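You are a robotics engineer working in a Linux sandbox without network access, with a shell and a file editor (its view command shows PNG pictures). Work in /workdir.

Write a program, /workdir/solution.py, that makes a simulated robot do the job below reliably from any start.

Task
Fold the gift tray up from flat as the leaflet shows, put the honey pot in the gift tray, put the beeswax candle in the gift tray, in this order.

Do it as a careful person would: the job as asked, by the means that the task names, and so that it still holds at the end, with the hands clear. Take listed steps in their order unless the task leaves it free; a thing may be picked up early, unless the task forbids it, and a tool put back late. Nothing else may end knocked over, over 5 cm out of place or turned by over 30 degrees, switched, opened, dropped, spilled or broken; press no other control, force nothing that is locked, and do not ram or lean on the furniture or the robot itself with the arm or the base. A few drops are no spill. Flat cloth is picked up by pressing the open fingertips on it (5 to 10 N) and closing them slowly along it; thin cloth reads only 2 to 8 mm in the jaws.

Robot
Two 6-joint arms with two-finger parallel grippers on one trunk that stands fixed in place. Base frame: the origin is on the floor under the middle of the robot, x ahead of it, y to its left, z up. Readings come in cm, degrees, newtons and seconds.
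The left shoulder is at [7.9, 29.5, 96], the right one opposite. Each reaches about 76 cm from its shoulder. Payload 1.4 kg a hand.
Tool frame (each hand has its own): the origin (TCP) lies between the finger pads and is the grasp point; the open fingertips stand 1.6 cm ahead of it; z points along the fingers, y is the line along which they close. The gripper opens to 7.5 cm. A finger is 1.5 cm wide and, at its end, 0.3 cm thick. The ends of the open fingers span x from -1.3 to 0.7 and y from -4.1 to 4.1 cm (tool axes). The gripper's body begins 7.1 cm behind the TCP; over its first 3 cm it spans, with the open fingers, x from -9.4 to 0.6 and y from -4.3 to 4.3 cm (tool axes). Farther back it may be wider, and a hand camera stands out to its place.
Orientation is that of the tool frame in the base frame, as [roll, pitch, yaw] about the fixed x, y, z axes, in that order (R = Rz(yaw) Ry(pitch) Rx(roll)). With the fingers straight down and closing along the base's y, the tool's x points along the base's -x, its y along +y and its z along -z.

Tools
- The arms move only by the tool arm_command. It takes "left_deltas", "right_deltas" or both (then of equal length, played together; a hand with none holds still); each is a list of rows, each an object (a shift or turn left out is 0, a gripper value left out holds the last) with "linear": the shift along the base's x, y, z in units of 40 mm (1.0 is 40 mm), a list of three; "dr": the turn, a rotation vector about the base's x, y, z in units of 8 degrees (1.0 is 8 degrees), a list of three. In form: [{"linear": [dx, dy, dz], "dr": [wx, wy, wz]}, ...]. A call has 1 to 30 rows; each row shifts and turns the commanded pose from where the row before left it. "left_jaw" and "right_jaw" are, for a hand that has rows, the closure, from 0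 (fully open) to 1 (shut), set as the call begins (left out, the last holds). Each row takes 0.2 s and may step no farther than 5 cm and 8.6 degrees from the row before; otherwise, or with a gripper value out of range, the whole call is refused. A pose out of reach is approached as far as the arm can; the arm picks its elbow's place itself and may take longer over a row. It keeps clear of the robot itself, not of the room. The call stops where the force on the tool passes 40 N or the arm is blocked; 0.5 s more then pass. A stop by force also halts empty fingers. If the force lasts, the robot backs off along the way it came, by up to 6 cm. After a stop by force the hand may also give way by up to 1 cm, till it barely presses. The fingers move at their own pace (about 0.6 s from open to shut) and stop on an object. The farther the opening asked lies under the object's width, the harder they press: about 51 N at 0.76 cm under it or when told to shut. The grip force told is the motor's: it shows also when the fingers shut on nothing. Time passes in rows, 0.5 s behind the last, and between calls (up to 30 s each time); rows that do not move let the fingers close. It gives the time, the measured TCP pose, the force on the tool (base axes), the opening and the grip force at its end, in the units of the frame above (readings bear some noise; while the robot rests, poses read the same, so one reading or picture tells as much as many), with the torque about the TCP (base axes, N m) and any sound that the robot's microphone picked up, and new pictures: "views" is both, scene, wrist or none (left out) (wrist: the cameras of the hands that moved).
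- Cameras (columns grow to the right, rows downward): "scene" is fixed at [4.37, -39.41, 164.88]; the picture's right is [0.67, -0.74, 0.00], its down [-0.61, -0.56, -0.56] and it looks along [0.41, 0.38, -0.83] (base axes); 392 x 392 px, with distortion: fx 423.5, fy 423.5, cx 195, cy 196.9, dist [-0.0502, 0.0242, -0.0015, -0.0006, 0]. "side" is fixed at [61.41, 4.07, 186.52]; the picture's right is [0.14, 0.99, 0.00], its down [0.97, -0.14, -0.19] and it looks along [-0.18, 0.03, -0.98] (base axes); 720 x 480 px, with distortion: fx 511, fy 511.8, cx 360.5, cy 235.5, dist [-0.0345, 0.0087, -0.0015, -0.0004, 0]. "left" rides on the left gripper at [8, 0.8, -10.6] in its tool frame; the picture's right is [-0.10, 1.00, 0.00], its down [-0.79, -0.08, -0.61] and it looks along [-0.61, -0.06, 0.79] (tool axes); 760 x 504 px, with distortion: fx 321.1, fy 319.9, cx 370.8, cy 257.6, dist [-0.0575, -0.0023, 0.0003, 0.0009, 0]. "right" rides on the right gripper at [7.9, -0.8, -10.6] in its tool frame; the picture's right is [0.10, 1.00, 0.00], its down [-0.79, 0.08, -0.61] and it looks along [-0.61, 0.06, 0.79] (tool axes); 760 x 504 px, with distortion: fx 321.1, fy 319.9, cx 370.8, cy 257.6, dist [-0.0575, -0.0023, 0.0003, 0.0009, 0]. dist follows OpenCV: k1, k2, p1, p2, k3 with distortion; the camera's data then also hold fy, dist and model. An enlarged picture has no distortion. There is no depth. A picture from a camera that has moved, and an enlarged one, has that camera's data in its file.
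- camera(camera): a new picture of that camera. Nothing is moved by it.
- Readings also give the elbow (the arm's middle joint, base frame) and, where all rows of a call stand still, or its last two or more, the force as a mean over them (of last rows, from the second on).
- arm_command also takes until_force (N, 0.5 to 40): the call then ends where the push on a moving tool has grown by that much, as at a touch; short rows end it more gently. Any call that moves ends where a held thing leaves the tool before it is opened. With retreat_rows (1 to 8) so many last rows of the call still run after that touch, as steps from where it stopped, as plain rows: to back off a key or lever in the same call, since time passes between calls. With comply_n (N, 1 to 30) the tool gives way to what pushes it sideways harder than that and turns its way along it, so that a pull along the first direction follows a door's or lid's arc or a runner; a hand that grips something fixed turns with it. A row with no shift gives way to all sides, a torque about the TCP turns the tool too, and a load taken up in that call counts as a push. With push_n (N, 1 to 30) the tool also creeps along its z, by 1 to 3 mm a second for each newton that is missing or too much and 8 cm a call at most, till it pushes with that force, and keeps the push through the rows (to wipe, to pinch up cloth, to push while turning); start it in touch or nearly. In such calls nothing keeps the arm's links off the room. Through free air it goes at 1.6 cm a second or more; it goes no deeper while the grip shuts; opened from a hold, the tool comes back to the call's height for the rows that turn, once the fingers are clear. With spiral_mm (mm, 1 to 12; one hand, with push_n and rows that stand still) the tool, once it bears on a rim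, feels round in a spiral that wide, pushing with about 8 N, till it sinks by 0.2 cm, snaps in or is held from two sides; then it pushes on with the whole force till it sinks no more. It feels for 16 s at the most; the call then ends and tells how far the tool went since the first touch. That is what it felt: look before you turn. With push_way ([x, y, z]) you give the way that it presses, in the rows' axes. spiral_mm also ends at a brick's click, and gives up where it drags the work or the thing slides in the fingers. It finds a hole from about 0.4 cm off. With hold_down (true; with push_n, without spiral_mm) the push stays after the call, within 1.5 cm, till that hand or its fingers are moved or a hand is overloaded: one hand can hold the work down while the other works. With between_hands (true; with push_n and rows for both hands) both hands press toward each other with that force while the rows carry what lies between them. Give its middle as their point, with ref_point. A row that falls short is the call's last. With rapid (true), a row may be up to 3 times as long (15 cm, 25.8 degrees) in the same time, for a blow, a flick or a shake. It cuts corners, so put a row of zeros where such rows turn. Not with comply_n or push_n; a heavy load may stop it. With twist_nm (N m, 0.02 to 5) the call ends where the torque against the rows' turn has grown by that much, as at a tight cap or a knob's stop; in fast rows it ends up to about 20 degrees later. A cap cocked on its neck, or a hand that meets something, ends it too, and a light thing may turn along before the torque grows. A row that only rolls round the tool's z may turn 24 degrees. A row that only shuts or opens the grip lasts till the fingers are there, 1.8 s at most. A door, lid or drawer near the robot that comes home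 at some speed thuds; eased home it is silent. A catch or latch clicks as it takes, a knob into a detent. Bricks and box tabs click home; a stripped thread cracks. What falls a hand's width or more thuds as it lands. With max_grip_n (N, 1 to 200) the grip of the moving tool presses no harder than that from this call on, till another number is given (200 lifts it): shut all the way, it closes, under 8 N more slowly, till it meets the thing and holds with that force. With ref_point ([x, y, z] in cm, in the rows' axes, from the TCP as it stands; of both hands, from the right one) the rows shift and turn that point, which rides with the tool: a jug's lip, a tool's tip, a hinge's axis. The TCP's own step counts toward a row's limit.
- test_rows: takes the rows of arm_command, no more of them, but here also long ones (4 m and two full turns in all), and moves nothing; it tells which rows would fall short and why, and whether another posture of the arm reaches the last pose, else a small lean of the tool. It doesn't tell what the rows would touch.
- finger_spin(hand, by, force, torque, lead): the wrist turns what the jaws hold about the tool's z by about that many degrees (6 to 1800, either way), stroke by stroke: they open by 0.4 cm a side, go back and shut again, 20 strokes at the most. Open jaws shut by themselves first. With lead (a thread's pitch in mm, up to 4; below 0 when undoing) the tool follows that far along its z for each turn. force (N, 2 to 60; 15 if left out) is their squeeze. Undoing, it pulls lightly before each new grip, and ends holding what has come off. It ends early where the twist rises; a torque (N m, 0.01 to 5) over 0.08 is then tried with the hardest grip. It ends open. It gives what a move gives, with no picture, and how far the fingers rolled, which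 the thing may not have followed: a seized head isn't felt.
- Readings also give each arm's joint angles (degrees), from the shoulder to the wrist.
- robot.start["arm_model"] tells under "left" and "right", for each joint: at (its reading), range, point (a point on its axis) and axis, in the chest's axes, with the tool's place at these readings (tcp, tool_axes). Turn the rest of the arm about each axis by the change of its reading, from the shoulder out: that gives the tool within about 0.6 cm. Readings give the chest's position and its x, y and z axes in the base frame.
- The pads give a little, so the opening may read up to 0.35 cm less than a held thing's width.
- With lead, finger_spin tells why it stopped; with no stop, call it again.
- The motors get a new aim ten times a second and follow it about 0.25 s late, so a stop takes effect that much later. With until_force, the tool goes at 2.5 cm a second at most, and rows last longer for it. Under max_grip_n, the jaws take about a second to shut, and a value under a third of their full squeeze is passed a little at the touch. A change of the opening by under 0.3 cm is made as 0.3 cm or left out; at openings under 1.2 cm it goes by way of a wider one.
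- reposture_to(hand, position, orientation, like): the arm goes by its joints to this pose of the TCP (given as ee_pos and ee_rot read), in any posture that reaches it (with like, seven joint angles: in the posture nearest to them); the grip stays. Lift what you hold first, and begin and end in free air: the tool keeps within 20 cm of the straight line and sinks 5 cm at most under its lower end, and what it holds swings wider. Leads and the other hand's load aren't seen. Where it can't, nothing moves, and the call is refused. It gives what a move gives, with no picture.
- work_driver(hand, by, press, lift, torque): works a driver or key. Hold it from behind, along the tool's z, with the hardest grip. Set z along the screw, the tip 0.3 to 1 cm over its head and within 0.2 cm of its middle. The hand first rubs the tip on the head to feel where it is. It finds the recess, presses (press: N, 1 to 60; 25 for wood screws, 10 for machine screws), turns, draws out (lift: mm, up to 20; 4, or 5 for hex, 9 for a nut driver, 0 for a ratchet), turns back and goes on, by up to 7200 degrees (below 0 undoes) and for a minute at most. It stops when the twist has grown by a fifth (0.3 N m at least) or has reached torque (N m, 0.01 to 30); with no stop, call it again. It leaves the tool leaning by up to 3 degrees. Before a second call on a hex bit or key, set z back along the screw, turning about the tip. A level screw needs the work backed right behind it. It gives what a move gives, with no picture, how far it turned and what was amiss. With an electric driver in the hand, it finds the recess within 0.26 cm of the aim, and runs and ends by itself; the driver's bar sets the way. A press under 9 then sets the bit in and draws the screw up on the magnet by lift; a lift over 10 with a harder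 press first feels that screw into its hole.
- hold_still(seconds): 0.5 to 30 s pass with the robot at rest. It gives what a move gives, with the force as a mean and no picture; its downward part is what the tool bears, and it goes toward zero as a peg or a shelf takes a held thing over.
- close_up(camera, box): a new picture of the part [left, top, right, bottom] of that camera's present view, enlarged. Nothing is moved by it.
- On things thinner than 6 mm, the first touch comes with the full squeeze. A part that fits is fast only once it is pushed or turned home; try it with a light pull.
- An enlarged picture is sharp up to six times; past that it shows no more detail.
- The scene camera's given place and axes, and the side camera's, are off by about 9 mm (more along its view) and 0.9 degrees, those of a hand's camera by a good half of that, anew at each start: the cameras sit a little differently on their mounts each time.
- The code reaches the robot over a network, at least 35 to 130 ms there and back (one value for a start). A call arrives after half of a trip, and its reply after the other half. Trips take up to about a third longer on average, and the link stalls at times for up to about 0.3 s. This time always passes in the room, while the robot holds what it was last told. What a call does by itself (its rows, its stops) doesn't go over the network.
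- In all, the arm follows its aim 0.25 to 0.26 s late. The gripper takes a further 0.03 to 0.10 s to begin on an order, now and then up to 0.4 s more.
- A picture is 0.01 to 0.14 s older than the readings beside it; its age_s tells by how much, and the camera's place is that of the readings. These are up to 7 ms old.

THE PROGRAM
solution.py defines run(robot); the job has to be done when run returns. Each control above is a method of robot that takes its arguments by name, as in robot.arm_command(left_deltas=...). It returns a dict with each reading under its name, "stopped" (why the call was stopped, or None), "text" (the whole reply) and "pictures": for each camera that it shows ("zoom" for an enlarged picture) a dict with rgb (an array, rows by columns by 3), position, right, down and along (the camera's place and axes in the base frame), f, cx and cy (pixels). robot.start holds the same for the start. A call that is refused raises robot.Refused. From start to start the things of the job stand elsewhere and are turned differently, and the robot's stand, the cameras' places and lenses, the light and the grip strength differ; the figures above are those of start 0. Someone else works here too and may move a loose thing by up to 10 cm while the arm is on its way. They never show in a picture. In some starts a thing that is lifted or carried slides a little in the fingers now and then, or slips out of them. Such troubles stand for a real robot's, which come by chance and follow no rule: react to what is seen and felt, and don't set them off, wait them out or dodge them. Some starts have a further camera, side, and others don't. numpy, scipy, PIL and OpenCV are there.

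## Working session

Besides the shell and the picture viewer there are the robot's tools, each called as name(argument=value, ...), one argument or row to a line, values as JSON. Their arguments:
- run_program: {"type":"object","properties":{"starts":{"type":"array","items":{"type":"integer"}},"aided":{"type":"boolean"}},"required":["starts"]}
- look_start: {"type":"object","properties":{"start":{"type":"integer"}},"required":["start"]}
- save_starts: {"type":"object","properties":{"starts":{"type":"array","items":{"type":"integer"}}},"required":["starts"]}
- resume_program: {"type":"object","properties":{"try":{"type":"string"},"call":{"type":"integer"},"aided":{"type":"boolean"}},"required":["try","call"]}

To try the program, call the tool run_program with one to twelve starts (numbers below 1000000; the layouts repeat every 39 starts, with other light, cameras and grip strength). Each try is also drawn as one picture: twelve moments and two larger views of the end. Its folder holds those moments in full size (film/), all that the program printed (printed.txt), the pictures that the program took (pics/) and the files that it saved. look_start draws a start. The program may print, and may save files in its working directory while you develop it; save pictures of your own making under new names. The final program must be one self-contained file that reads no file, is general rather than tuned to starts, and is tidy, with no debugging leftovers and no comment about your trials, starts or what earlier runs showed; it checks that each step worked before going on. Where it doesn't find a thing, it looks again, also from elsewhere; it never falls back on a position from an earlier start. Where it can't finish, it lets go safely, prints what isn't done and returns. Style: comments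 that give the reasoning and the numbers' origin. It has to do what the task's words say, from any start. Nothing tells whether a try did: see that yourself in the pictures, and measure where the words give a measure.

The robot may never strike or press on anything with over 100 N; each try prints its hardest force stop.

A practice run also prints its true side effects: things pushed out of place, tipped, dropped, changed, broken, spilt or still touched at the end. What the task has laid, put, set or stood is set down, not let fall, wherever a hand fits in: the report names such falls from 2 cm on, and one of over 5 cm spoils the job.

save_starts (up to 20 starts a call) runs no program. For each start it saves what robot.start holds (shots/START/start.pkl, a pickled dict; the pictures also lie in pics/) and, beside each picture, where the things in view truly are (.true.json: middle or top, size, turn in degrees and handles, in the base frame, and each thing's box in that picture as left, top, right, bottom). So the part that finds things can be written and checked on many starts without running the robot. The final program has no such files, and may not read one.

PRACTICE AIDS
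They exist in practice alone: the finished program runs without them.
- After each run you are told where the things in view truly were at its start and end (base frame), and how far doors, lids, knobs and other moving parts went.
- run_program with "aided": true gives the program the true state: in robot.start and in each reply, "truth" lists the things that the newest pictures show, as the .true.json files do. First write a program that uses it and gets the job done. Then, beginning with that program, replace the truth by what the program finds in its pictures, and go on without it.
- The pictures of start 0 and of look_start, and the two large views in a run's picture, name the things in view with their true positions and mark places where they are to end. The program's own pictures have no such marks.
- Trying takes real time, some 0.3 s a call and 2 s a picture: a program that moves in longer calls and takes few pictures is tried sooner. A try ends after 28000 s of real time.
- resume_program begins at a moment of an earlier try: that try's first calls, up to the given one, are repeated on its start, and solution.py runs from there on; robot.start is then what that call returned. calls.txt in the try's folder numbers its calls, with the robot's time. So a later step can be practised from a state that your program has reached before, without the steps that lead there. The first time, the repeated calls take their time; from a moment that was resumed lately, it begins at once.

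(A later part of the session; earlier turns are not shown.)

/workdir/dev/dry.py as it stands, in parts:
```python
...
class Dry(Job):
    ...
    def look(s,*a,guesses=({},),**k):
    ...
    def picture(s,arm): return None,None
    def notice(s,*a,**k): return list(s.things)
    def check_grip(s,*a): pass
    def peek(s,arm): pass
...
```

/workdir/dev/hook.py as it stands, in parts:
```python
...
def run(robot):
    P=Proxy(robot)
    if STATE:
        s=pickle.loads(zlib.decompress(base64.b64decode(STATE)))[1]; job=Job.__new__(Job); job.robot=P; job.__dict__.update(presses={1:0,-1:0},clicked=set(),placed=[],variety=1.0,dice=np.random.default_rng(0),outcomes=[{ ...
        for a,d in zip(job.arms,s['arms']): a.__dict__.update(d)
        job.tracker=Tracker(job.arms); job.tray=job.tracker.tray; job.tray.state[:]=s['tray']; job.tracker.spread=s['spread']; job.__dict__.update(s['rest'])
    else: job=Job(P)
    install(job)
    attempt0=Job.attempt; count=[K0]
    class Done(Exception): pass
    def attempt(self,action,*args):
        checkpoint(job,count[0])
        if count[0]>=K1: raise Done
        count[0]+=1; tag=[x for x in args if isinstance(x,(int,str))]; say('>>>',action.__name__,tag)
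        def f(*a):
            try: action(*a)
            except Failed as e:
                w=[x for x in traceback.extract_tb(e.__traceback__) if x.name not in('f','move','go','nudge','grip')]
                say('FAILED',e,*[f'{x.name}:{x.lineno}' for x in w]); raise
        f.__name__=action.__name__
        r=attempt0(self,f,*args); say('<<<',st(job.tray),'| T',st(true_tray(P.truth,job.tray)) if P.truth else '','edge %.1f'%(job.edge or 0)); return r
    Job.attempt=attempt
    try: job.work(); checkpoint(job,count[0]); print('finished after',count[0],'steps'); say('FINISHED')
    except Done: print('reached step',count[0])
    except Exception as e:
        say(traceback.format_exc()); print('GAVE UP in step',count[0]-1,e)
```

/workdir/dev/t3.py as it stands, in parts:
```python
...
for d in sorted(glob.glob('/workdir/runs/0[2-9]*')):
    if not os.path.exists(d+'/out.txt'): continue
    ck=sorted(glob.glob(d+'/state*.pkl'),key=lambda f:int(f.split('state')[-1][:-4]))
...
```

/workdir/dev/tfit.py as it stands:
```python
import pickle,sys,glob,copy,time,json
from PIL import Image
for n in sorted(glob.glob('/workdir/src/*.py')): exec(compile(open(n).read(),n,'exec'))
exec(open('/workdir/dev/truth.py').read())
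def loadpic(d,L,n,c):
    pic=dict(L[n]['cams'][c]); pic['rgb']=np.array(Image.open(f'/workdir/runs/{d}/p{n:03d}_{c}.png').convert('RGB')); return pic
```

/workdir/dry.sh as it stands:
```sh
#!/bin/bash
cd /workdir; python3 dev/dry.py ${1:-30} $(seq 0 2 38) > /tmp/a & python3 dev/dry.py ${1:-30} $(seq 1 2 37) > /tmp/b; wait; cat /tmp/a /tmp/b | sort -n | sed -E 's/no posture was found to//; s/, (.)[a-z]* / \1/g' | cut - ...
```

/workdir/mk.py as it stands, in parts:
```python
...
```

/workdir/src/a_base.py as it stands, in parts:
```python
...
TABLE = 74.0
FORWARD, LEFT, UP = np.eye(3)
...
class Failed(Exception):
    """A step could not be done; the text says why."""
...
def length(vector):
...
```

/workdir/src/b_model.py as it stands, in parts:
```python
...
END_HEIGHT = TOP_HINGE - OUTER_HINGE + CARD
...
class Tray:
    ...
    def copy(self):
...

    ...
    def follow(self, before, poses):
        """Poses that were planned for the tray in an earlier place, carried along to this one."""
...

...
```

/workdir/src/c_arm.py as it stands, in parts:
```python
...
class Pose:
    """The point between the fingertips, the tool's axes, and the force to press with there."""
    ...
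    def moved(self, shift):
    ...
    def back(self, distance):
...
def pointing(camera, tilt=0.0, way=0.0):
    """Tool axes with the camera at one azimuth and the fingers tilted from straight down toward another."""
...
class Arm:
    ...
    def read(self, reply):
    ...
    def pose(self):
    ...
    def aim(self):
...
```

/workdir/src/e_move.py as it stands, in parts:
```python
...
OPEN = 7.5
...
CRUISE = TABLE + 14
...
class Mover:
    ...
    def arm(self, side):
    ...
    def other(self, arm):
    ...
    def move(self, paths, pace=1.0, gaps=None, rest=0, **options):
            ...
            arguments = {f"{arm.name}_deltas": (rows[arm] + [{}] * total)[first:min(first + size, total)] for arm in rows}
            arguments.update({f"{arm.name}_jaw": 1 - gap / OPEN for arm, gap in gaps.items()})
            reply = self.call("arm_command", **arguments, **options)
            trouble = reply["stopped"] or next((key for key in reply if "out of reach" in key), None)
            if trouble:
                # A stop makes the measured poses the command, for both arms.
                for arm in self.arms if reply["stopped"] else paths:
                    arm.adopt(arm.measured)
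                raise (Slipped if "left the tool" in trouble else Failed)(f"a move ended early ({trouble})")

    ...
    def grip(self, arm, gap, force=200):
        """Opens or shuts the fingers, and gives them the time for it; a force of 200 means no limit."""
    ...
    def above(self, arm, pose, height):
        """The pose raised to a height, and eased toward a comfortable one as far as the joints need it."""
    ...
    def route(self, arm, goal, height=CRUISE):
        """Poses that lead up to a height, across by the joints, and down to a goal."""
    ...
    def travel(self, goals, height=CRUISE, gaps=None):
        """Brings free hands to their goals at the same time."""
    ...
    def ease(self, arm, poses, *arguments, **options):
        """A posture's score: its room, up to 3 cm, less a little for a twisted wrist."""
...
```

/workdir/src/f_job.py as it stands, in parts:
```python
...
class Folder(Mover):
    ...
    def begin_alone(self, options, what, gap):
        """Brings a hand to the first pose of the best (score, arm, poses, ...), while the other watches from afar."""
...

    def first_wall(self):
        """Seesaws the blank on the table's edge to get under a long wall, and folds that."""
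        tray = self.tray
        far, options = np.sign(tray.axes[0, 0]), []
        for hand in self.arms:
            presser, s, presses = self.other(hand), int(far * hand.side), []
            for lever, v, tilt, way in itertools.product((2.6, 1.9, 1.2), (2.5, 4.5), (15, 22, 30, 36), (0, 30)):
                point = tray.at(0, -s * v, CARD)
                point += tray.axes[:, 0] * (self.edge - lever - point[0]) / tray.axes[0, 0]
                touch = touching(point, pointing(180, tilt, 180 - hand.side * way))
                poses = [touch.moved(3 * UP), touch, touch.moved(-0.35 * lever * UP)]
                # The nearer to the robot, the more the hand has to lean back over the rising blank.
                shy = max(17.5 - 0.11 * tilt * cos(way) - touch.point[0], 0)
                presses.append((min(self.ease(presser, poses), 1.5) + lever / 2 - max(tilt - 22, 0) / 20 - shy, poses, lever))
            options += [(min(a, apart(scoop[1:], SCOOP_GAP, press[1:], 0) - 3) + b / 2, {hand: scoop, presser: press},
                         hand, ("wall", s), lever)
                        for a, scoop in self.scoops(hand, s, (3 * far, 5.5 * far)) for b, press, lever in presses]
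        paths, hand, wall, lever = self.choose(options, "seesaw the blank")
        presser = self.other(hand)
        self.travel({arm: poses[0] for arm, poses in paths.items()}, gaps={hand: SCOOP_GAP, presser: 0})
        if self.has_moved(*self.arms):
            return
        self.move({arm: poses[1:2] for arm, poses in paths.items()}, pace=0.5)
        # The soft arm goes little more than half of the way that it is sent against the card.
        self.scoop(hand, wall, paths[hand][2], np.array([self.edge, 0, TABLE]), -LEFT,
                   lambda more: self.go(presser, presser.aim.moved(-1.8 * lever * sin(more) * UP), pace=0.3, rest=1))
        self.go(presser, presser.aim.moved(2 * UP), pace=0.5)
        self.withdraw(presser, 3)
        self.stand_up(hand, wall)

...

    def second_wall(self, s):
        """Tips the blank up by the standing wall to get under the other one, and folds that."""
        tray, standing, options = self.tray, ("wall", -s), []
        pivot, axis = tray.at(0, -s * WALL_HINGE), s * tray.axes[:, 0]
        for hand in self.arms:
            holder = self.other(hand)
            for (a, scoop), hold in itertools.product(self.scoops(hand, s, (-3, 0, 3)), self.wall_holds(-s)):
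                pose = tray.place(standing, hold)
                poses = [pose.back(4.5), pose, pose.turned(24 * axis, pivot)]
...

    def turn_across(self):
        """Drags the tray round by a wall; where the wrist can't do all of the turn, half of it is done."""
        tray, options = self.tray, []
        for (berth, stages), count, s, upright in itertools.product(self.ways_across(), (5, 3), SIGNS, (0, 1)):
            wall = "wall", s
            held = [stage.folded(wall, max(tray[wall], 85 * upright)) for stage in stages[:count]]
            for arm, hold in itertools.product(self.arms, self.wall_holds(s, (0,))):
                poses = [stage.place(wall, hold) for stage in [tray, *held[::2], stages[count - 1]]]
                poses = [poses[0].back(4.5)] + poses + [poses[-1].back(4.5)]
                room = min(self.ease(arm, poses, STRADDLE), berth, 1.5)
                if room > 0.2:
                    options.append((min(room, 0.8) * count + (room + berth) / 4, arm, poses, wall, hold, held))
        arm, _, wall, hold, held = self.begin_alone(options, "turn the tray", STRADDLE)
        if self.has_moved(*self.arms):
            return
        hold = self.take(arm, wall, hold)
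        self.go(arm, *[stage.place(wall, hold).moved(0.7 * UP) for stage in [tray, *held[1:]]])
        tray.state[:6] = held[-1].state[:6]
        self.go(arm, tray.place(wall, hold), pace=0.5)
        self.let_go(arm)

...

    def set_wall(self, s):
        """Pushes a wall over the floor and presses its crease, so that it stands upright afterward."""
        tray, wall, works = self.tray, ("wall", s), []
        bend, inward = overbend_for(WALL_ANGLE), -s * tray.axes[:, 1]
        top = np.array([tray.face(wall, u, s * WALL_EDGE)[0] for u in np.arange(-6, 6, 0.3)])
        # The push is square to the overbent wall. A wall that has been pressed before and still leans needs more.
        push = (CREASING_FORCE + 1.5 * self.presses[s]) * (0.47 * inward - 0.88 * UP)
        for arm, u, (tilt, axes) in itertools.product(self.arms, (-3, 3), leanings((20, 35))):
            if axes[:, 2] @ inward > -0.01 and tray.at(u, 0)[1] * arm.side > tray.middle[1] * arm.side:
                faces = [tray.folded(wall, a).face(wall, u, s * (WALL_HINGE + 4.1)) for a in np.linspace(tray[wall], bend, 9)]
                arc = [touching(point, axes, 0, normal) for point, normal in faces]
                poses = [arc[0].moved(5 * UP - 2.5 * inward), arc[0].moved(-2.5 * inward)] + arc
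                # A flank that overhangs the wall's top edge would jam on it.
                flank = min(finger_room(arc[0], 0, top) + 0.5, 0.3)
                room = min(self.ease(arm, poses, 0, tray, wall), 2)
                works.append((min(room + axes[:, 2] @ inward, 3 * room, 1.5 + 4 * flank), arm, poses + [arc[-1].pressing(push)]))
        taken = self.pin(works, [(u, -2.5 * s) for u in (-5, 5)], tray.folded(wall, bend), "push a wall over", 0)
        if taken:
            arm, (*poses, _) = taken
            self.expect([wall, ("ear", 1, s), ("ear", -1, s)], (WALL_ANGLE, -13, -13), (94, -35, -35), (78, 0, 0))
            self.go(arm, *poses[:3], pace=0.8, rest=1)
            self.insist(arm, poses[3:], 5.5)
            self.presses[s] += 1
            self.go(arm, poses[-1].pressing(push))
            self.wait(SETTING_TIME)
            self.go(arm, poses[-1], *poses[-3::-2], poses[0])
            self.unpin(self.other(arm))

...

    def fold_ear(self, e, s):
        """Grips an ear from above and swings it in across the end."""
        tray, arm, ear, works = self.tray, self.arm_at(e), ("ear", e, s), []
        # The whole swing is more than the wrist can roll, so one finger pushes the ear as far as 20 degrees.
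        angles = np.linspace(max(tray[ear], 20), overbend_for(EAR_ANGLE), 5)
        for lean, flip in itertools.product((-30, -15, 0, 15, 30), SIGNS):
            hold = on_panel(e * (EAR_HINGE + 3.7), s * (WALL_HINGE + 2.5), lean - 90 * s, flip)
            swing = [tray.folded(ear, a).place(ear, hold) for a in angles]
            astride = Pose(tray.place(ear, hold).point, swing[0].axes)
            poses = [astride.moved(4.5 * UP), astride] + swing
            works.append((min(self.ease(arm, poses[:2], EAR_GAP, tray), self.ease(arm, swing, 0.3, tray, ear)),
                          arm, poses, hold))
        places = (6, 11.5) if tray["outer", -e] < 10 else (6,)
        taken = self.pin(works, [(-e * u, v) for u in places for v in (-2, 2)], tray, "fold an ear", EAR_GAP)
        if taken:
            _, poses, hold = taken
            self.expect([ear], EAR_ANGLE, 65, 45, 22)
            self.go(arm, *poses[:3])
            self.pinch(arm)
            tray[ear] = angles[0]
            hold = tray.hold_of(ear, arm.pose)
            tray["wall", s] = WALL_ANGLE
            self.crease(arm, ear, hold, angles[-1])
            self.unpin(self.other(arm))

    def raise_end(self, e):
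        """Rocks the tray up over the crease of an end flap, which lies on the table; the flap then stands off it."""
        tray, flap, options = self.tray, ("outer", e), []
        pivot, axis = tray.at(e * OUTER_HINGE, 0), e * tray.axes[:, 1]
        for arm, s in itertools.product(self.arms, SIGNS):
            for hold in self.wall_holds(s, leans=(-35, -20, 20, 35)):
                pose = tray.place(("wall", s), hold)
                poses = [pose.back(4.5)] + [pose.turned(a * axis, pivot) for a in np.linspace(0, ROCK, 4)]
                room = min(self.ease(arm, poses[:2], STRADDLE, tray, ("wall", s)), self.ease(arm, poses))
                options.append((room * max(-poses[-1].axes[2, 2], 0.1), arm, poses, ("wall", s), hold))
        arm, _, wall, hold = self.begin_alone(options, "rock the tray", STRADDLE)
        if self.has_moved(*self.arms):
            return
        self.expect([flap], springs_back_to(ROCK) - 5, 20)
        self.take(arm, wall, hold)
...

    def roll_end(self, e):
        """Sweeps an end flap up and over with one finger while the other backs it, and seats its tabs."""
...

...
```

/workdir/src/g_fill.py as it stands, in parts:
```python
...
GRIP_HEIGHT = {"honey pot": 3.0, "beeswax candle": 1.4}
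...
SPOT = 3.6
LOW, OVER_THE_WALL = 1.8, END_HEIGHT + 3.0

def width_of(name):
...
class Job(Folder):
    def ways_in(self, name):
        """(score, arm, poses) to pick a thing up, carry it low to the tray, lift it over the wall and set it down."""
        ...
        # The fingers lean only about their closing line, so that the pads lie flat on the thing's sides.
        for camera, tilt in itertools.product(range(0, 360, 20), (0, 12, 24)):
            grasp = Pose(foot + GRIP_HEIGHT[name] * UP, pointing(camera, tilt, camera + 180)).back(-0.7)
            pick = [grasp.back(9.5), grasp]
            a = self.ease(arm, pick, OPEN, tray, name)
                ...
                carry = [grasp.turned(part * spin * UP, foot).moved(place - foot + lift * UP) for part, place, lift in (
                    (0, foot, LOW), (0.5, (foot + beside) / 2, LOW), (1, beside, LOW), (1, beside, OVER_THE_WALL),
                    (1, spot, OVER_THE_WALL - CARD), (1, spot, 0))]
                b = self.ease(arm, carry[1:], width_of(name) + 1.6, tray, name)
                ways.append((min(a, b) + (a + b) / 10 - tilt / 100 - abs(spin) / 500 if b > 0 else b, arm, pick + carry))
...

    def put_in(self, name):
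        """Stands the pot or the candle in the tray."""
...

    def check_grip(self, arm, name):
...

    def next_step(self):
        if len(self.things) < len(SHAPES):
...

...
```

View /workdir/v.png

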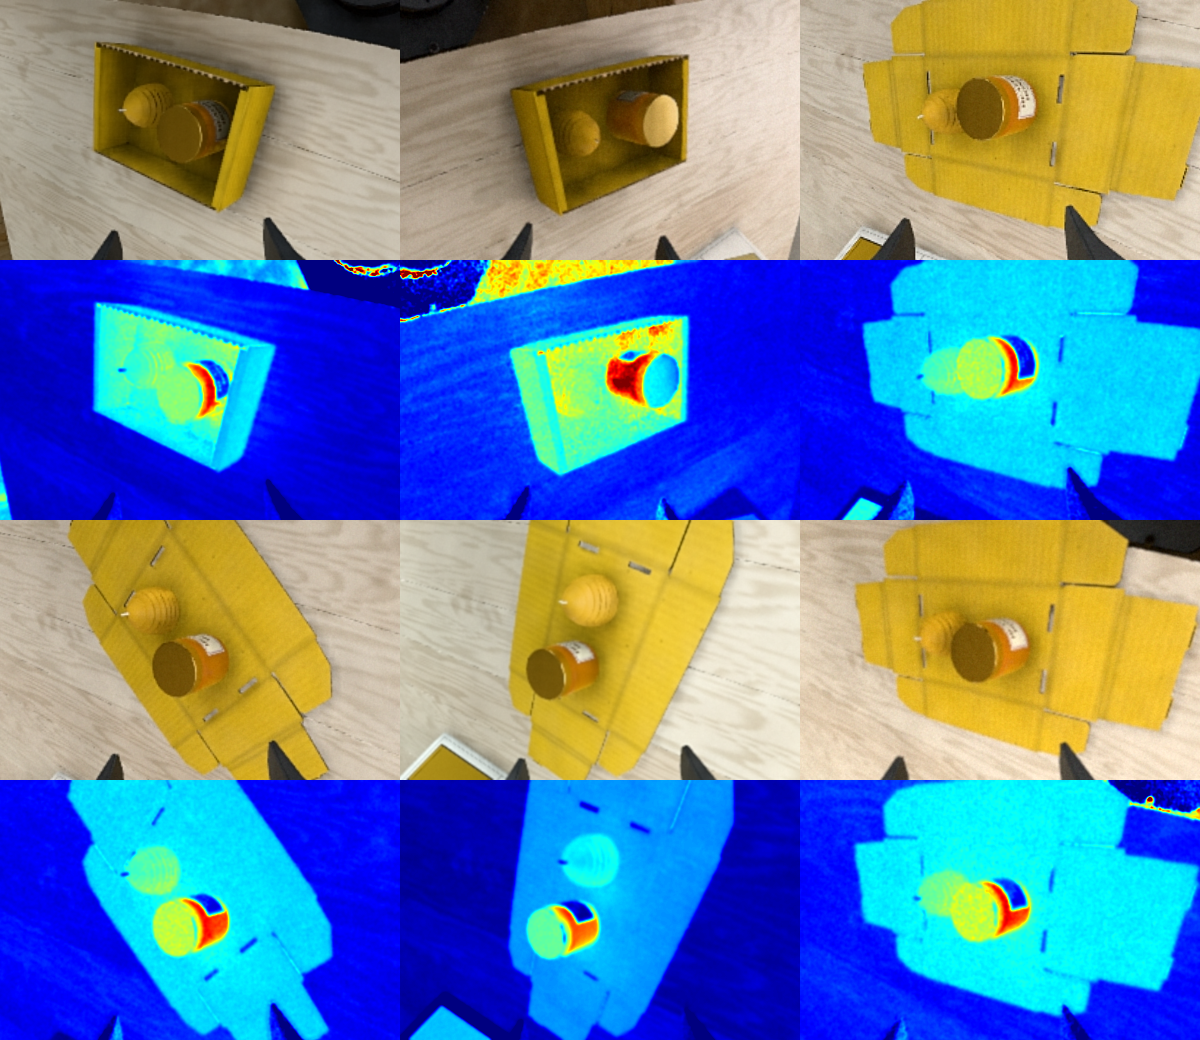

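```bash
cd /workdir && python3 - <<'E'
def sub(f,a,b,n=1):
    s=open(f).read(); assert s.count(a)>=1,(f,a); open(f,'w').write(s.replace(a,b) if n==0 else s.replace(a,b,n))
s=open('src/g_fill.py').read()
a=s.index('    def put_in(self'); b=s.index('    def next_step')
s=s[:a]+'''    def seek(self, arm, name):
        """Looks for a thing that is not where it was, from several sides and ever farther round."""
        foot = self.things[name]
        for camera, shift in (180, 0), (180 - 60 * arm.side, 8), (180 + 60 * arm.side, -8):
            self.travel({arm: self.above(arm, Pose(foot + [-4, shift * arm.side, 0], pointing(camera)), CRUISE + 8)})
            if name in self.notice([self.picture(arm)[0]], 25):
                return
        raise Failed(f"the {name} was not seen")

    def put_in(self, name):
        """Stands the pot or the candle in the tray."""
        planned, shift = self.things[name], np.zeros(3)
        arm, (_, grasp, *carry) = self.begin_alone(self.ways_in(name), f"put the {name} in the tray", OPEN)
        # It may be moved while the hand is on its way, so the last look is from just above it.
        for distance in HOVER, 6.0:
            self.go(arm, grasp.moved(shift).back(distance), rest=1)
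            if name not in self.notice([self.picture(arm)[0]]):
                return self.seek(arm, name)
            shift = self.things[name] - planned
            if length(shift) > 2.5:
                return
        grasp = grasp.moved(shift)
        self.go(arm, grasp.back(6.0), grasp.back(1.5))
        self.go(arm, grasp, pace=0.4, rest=1)
        self.grip(arm, 0, 25)
        try:
            self.carry(arm, name, grasp, carry)
        except Failed:
            if self.holds(arm, name):
                self.go(arm, arm.pose, *self.route(arm, grasp.moved(2 * UP), grasp.point[2] + OVER_THE_WALL))
                self.set_down(arm, name, grasp)
            raise

    def holds(self, arm, name):
        return abs(arm.gap - width_of(name)) < 0.8

    def carry(self, arm, name, grasp, way):
        """Takes the gripped thing low over the table to the tray, then over its wall and down into it."""
        def go(*poses, **options):
            if not self.holds(arm, name):
                self.things[name] = np.array([*arm.pose.point[:2], TABLE])
                raise Failed(f"the {name} is not in the fingers")
            self.go(arm, *poses, **options)

        before = self.tray.copy()
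        go(grasp.moved(LOW * UP), pace=0.6)
        go(*way[:2], pace=1.5)
        self.look(self.other(arm))
        rise, over, down = self.tray.follow(before, way[2:])
        go(rise, over, rest=1)
        # The weight pulls the soft arm aside by up to a cm, which is made up before the narrow way down.
        down = down.moved((over.point - arm.pose.point) * [1, 1, 0])
        go(down.moved(2 * UP))
        go(down.moved(UP))
        self.set_down(arm, name, down)
        self.placed.append(name)

    def set_down(self, arm, name, pose):
        """Lowers the held thing till the surface bears it, which going 3 mm too far makes sure of, and lets go."""
        self.go(arm, pose.moved(-0.3 * UP), pace=0.3, rest=2)
        self.things[name] = np.array([*arm.pose.back(0.7 + GRIP_HEIGHT[name] * 0).point[:2], TABLE])
        self.go(arm, Pose(arm.pose.point * [1, 1, 0] + arm.aim.point * UP, arm.aim.axes), gap=width_of(name) + 1.6, rest=3)
        self.go(arm, arm.aim.moved(OVER_THE_WALL * UP))

'''+s[b:]
s=s.replace('arm.pose.back(0.7 + GRIP_HEIGHT[name] * 0)','arm.pose.back(0.7)')
s=s.replace('LOW, OVER_THE_WALL = 1.8, END_HEIGHT + 3.0','# The pot\'s weight pulls the hand 1.5 cm under these heights.\nLOW, OVER_THE_WALL, HOVER = 3.0, END_HEIGHT + 3.0, 9.5')
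s=s.replace('(0, 12, 24))','(0, 12, 24, 36, 48))').replace('grasp.back(9.5)','grasp.back(HOVER)')
s=s.replace('''                    (0, foot, LOW), (0.5, (foot + beside) / 2, LOW), (1, beside, LOW), (1, beside, OVER_THE_WALL),
''','''                    (0.5, (foot + beside) / 2, LOW), (1, beside, LOW), (1, beside, OVER_THE_WALL),
''').replace('b = self.ease(arm, carry[1:],','b = self.ease(arm, carry,')
open('src/g_fill.py','w').write(s)
sub('dev/dry.py','def check_grip(s,*a): pass','def holds(s,*a): return True')
E
time ./dry.sh 60
```

```text
0 e29 (36,4) ok | slide 3.0 s3.3 s4.3 t3.4 t4.7 t5.0 p2.7 p1.9 f1.7 f2.3 f1.9 f2.3 r0.4 r2.0 r0.8 r0.7 p2.8 p1.9 | 563s cpu 7s
1 e22 (35,0) ok | slide 3.7 s3.3 s3.3 s4.3 t3.5 t3.5 t5.1 p2.8 p2.7 f2.4 f2.1 f2.8 f2.5 r2.0 r2.0 r0.8 r0.7 p2.8 p1.9 | 570s cpu 8s
2 e14 (35,0) ok | slide 3.9 s4.0 s3.4 s3.2 s2.7 t2.5 t3.5 t5.1 p2.8 p2.2 f2.4 f1.9 f2.8 f2.5 r2.0 r2.0 r0.8 r0.7 p2.8 p1.9 | 582s cpu 8s
3 e22 (35,0) ok | slide 3.9 s3.2 s4.3 t3.5 t3.5 t5.1 p2.8 p2.7 f2.4 f2.1 f2.8 f2.5 r2.0 r2.0 r0.8 r0.7 p2.8 p1.9 | 555s cpu 8s
4 e23 (35,0) ok | slide 3.8 s3.3 s3.3 s4.3 t3.5 t3.5 t5.1 p2.8 p2.7 f2.4 f2.1 f2.8 f2.5 r2.0 r2.0 r0.8 r0.7 p2.8 p1.9 | 569s cpu 8s
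5 e19 (35,4) ok | slide 4.0 s3.2 s4.3 t2.5 t3.5 t5.1 p2.7 p2.7 f2.4 f2.1 f2.8 f2.5 r2.0 r0.7 r0.8 r0.7 p2.8 p1.9 | 562s cpu 8s
6 e32 (39,0) ok | slide 3.7 s3.2 s4.2 t3.5 t3.4 t5.0 p2.2 p2.7 f2.4 f2.1 f2.8 f2.5 r1.6 r1.6 r0.8 r0.7 p2.4 p1.9 | 559s cpu 7s
7 e23 (35,4) ok | slide 3.9 s3.6 s3.3 s4.3 t3.5 t3.5 t5.1 p2.8 p2.7 f2.4 f1.9 f2.8 f2.5 r2.0 r0.7 r0.8 r0.7 p2.8 p1.9 | 570s cpu 8s
8 e28 (35,0) ok | slide 3.2 s3.3 s4.3 t3.5 t4.5 p2.7 p2.7 f2.4 f2.1 f2.8 f2.5 r2.0 r2.0 r0.8 r0.7 p2.8 p1.9 | 539s cpu 7s
9 e24 (35,0) ok | slide 3.6 s3.4 s4.3 t3.5 t3.5 t5.1 p2.8 p2.7 f2.4 f2.1 f2.8 f2.5 r2.0 r2.0 r0.8 r0.7 p2.8 p1.9 | 556s cpu 8s
10 e28 (35,0) ok | slide 3.4 s3.4 s4.3 t3.5 t4.5 p2.8 p1.4 f2.1 f2.3 f2.5 f2.5 r2.0 r2.0 r0.8 r0.7 p2.7 p1.9 | 536s cpu 7s
11 e27 (35,0) ok | slide 3.6 s3.6 s3.4 s4.3 t3.5 t5.0 p2.8 p2.3 f2.1 f2.3 f2.5 f2.5 r2.0 r2.0 r0.8 r0.7 p2.8 p1.9 | 557s cpu 8s
12 e27 (35,0) ok | slide 3.9 s3.7 s3.4 s4.3 t3.5 t5.0 p2.7 p2.7 f2.4 f2.1 f2.8 f2.5 r2.1 r2.0 r0.8 r0.7 p2.8 p1.9 | 558s cpu 8s
13 e28 (36,0) ok | slide 2.9 s3.5 s4.3 t3.4 t4.8 t5.1 p2.7 p1.4 f0.9 f2.3 f1.9 f2.3 r2.0 r2.0 r0.8 r0.7 p2.6 p1.9 | 559s cpu 8s
14 e21 (32,0) ok | slide 3.5 s3.3 s3.3 s4.3 t2.6 t3.5 t5.0 p2.7 p2.6 f2.4 f1.9 f2.8 f2.1 r2.0 r2.1 r0.7 r0.7 p2.8 p1.9 | 567s cpu 8s
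15 e29 (36,4) ok | slide 3.4 s3.6 s3.4 s4.3 t3.5 t4.9 p2.8 p1.9 f2.1 f2.3 f2.5 f2.5 r0.5 r2.0 r0.8 r0.7 p2.6 p1.9 | 557s cpu 8s
16 e18 (35,4) ok | slide 3.8 s3.6 s3.4 s4.1 t2.5 t3.5 t5.1 p2.8 p2.7 f2.4 f2.1 f2.8 f2.5 r2.0 r0.7 r0.8 r0.7 p2.8 p1.9 | 575s cpu 9s
17 e28 (35,0) ok | slide 3.7 s3.2 s4.3 t3.4 t5.0 p2.2 p2.7 f2.4 f2.0 f2.8 f2.4 r2.0 r2.0 r0.8 r0.7 p2.8 p1.9 | 543s cpu 8s
18 e33 (40,0) ok | slide 3.5 s3.6 s3.3 s4.2 t3.5 t3.4 t5.0 p3.2 p2.7 f2.4 f2.1 f2.6 f2.5 r1.4 r1.4 r0.8 r0.7 p2.7 p1.9 | 576s cpu 8s
19 e17 (35,0) ok | slide 4.0 s3.5 s4.0 t3.5 t3.5 t5.1 p2.8 p2.7 f2.4 f2.1 f2.8 f2.5 r2.1 r2.0 r0.8 r0.7 p2.8 p1.9 | 557s cpu 8s
20 e22 (35,0) ok | slide 3.5 s3.7 s3.4 s4.3 t3.5 t3.5 t5.1 p2.8 p2.7 f2.4 f2.1 f2.8 f2.5 r2.0 r2.0 r0.8 r0.7 p2.8 p1.9 | 575s cpu 9s
21 e23 (35,0) ok | slide 3.9 s3.2 s3.1 s4.3 t3.5 t3.5 t5.1 p2.8 p2.7 f2.4 f2.1 f2.8 f2.5 r2.0 r2.0 r0.8 r0.7 p2.8 p1.9 | 568s cpu 9s
22 e24 (35,0) ok | slide 4.0 s3.2 s4.3 t3.5 t3.5 t5.1 p2.8 p2.7 f2.4 f2.1 f2.8 f2.5 r2.1 r2.0 r0.8 r0.7 p2.8 p1.9 | 559s cpu 8s
23 e16 (35,0) ok | slide 4.0 s3.9 s3.2 s3.8 t3.5 t3.5 t5.1 p2.7 p2.7 f2.4 f1.9 f2.8 f2.5 r2.1 r2.0 r0.8 r0.7 p2.8 p1.9 | 577s cpu 9s
24 e34 (40,0) ok | slide 3.8 s3.3 s4.2 t3.4 t3.4 t5.0 p3.2 p2.7 f2.4 f2.1 f2.6 f2.5 r1.3 r1.3 r0.8 r0.7 p2.4 p1.9 | 564s cpu 8s
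25 e17 (35,0) ok | slide 3.9 s3.4 s3.3 s4.0 t2.8 t3.5 t5.1 p2.2 p2.7 f2.4 f2.1 f2.8 f2.5 r2.0 r2.0 r0.8 r0.7 p2.8 p1.9 | 572s cpu 8s
26 e19 (35,2) ok | slide 3.9 s3.6 s3.4 s4.3 t3.1 t3.5 t5.1 p2.7 p2.7 f2.4 f2.1 f2.8 f2.5 r2.0 r1.6 r0.8 r0.7 p2.8 p1.9 | 573s cpu 8s
27 e24 (35,4) ok | slide 3.9 s3.4 s4.3 t3.4 t3.5 t5.1 p2.8 p2.7 f2.4 f1.9 f2.8 f2.5 r2.0 r0.7 r0.8 r0.7 p2.8 p1.9 | 557s cpu 8s
28 e32 (40,0) ok | slide 3.1 s3.2 s4.3 t3.4 t4.7 t5.0 p2.8 p1.3 f1.4 f2.3 f2.4 f2.4 r1.6 r1.6 r0.8 r0.7 p2.4 p1.9 | 564s cpu 8s
29 e34 (41,0) ok | slide 3.7 s3.0 s4.2 t3.4 t3.4 t5.0 p3.2 p2.6 f2.4 f2.1 f2.6 f2.5 r1.2 r1.2 r0.8 r0.7 p2.7 p1.9 | 562s cpu 8s
30 e28 (35,0) ok | slide 3.7 s3.6 s3.4 s4.3 t3.5 t5.0 p2.8 p2.3 f2.1 f2.3 f2.5 f2.5 r2.0 r2.0 r0.8 r0.7 p2.7 p1.9 | 561s cpu 8s
31 e34 (40,0) ok | slide 3.2 s3.3 s4.2 t3.5 t3.4 t5.0 p3.2 p2.7 f2.4 f2.1 f2.6 f2.5 r1.3 r1.3 r0.8 r0.7 p2.7 p1.9 | 562s cpu 8s
32 e24 (35,0) ok | slide 4.0 s3.1 s3.1 s4.3 t3.5 t3.5 t5.1 p2.8 p2.7 f2.4 f2.1 f2.8 f2.5 r2.1 r2.0 r0.8 r0.7 p2.8 p1.9 | 573s cpu 8s
33 e25 (35,2) ok | slide 4.0 s3.7 s3.3 s4.3 t3.5 t5.0 p2.8 p2.3 f2.1 f2.3 f2.5 f2.5 r1.6 r2.0 r0.8 r0.7 p2.8 p1.9 | 555s cpu 8s
34 e33 (40,0) ok | slide 3.5 s3.1 s3.4 s4.2 t3.4 t3.4 t5.0 p3.1 p2.7 f2.4 f2.1 f2.7 f2.5 r1.4 r1.4 r0.8 r0.7 p2.8 p1.9 | 576s cpu 8s
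35 e28 (36,0) ok | slide 3.5 s3.3 s3.3 s4.3 t3.5 t3.5 t5.1 p2.7 p2.7 f2.4 f2.1 f2.8 f2.5 r2.0 r2.1 r0.8 r0.7 p2.7 p1.9 | 572s cpu 8s
36 e22 (35,0) ok | slide 3.5 s3.6 s3.4 s4.3 t3.5 t3.5 t5.1 p2.7 p2.7 f2.4 f2.1 f2.8 f2.5 r2.0 r2.0 r0.8 r0.7 p2.8 p1.9 | 573s cpu 8s
37 e28 (35,0) ok | slide 3.7 s3.6 s3.4 s4.3 t3.5 t4.5 p2.7 p2.7 f2.4 f2.1 f2.8 f2.5 r2.0 r2.0 r0.8 r0.7 p2.8 p1.9 | 558s cpu 8s
38 e28 (35,0) ok | slide 3.1 s3.3 s4.3 t3.5 t5.0 p2.8 p2.7 f2.4 f2.1 f2.8 f2.5 r2.0 r2.0 r0.8 r0.7 p2.8 p1.9 | 540s cpu 7s
real	2m38.504s
user	5m8.469s
sys	0m0.104s
```

```bash
cd /workdir && python3 mk.py 45 && cat > sum.sh <<'E'
#!/bin/bash
# sum.sh run [start]: one line for each step
for d in /workdir/runs/$1_start${2:-*}; do echo "## ${d##*/}"; python3 - $d <<'P'
import sys,re
line=''
for l in open(sys.argv[1]+'/out.txt'):
    l=l.rstrip()
    if l.startswith('==='): p=l.split(); k=f'{p[2]}@{p[4]}'
    elif l.startswith('>>>'): line=k+' '+re.sub(r"[\[\]',]",'',l[4:])
    elif l.startswith('FAILED'): line+=' **'+l[7:130]+'**'
    elif '!!' in l: line+=' click' if 'click' in l else ' (left)' if 'left the tool' in l else ' ['+l.split('[',1)[1][1:60]+']'
    elif l.startswith('<<<'):
        e,t=l[4:].split('| T'); t=t.split('edge')[0]
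        E=re.findall(r'[WEO][-\d/?]+',e); T=re.findall(r'[WEO][-\d/?]+',t)
        kind={'first_wall':'W','second_wall':'W','set_wall':'WE','fold_ear':'E','raise_end':'EO','roll_end':'WO','turn_across':'W'}.get(line.split()[1],'')
        pos=re.sub(r',-?0\.[01]\)',')',e.split(' W')[0].split(' E')[0].split(' O')[0]) if line.split()[1] in('slide','turn_across','survey','roll_end') else ''
        print(line,pos,*[x for x in E if x[0] in kind],*(['|']+[x for x in T if x[0] in kind] if kind else [])); line=''
    elif l.startswith('FINISHED'): print(l)
    elif re.match(r'[\w<>.]+(Error|Failed|Slipped)',l): print(line,l[:200]); line=''
P
done
E
chmod +x sum.sh
```

```text
(no output)
```

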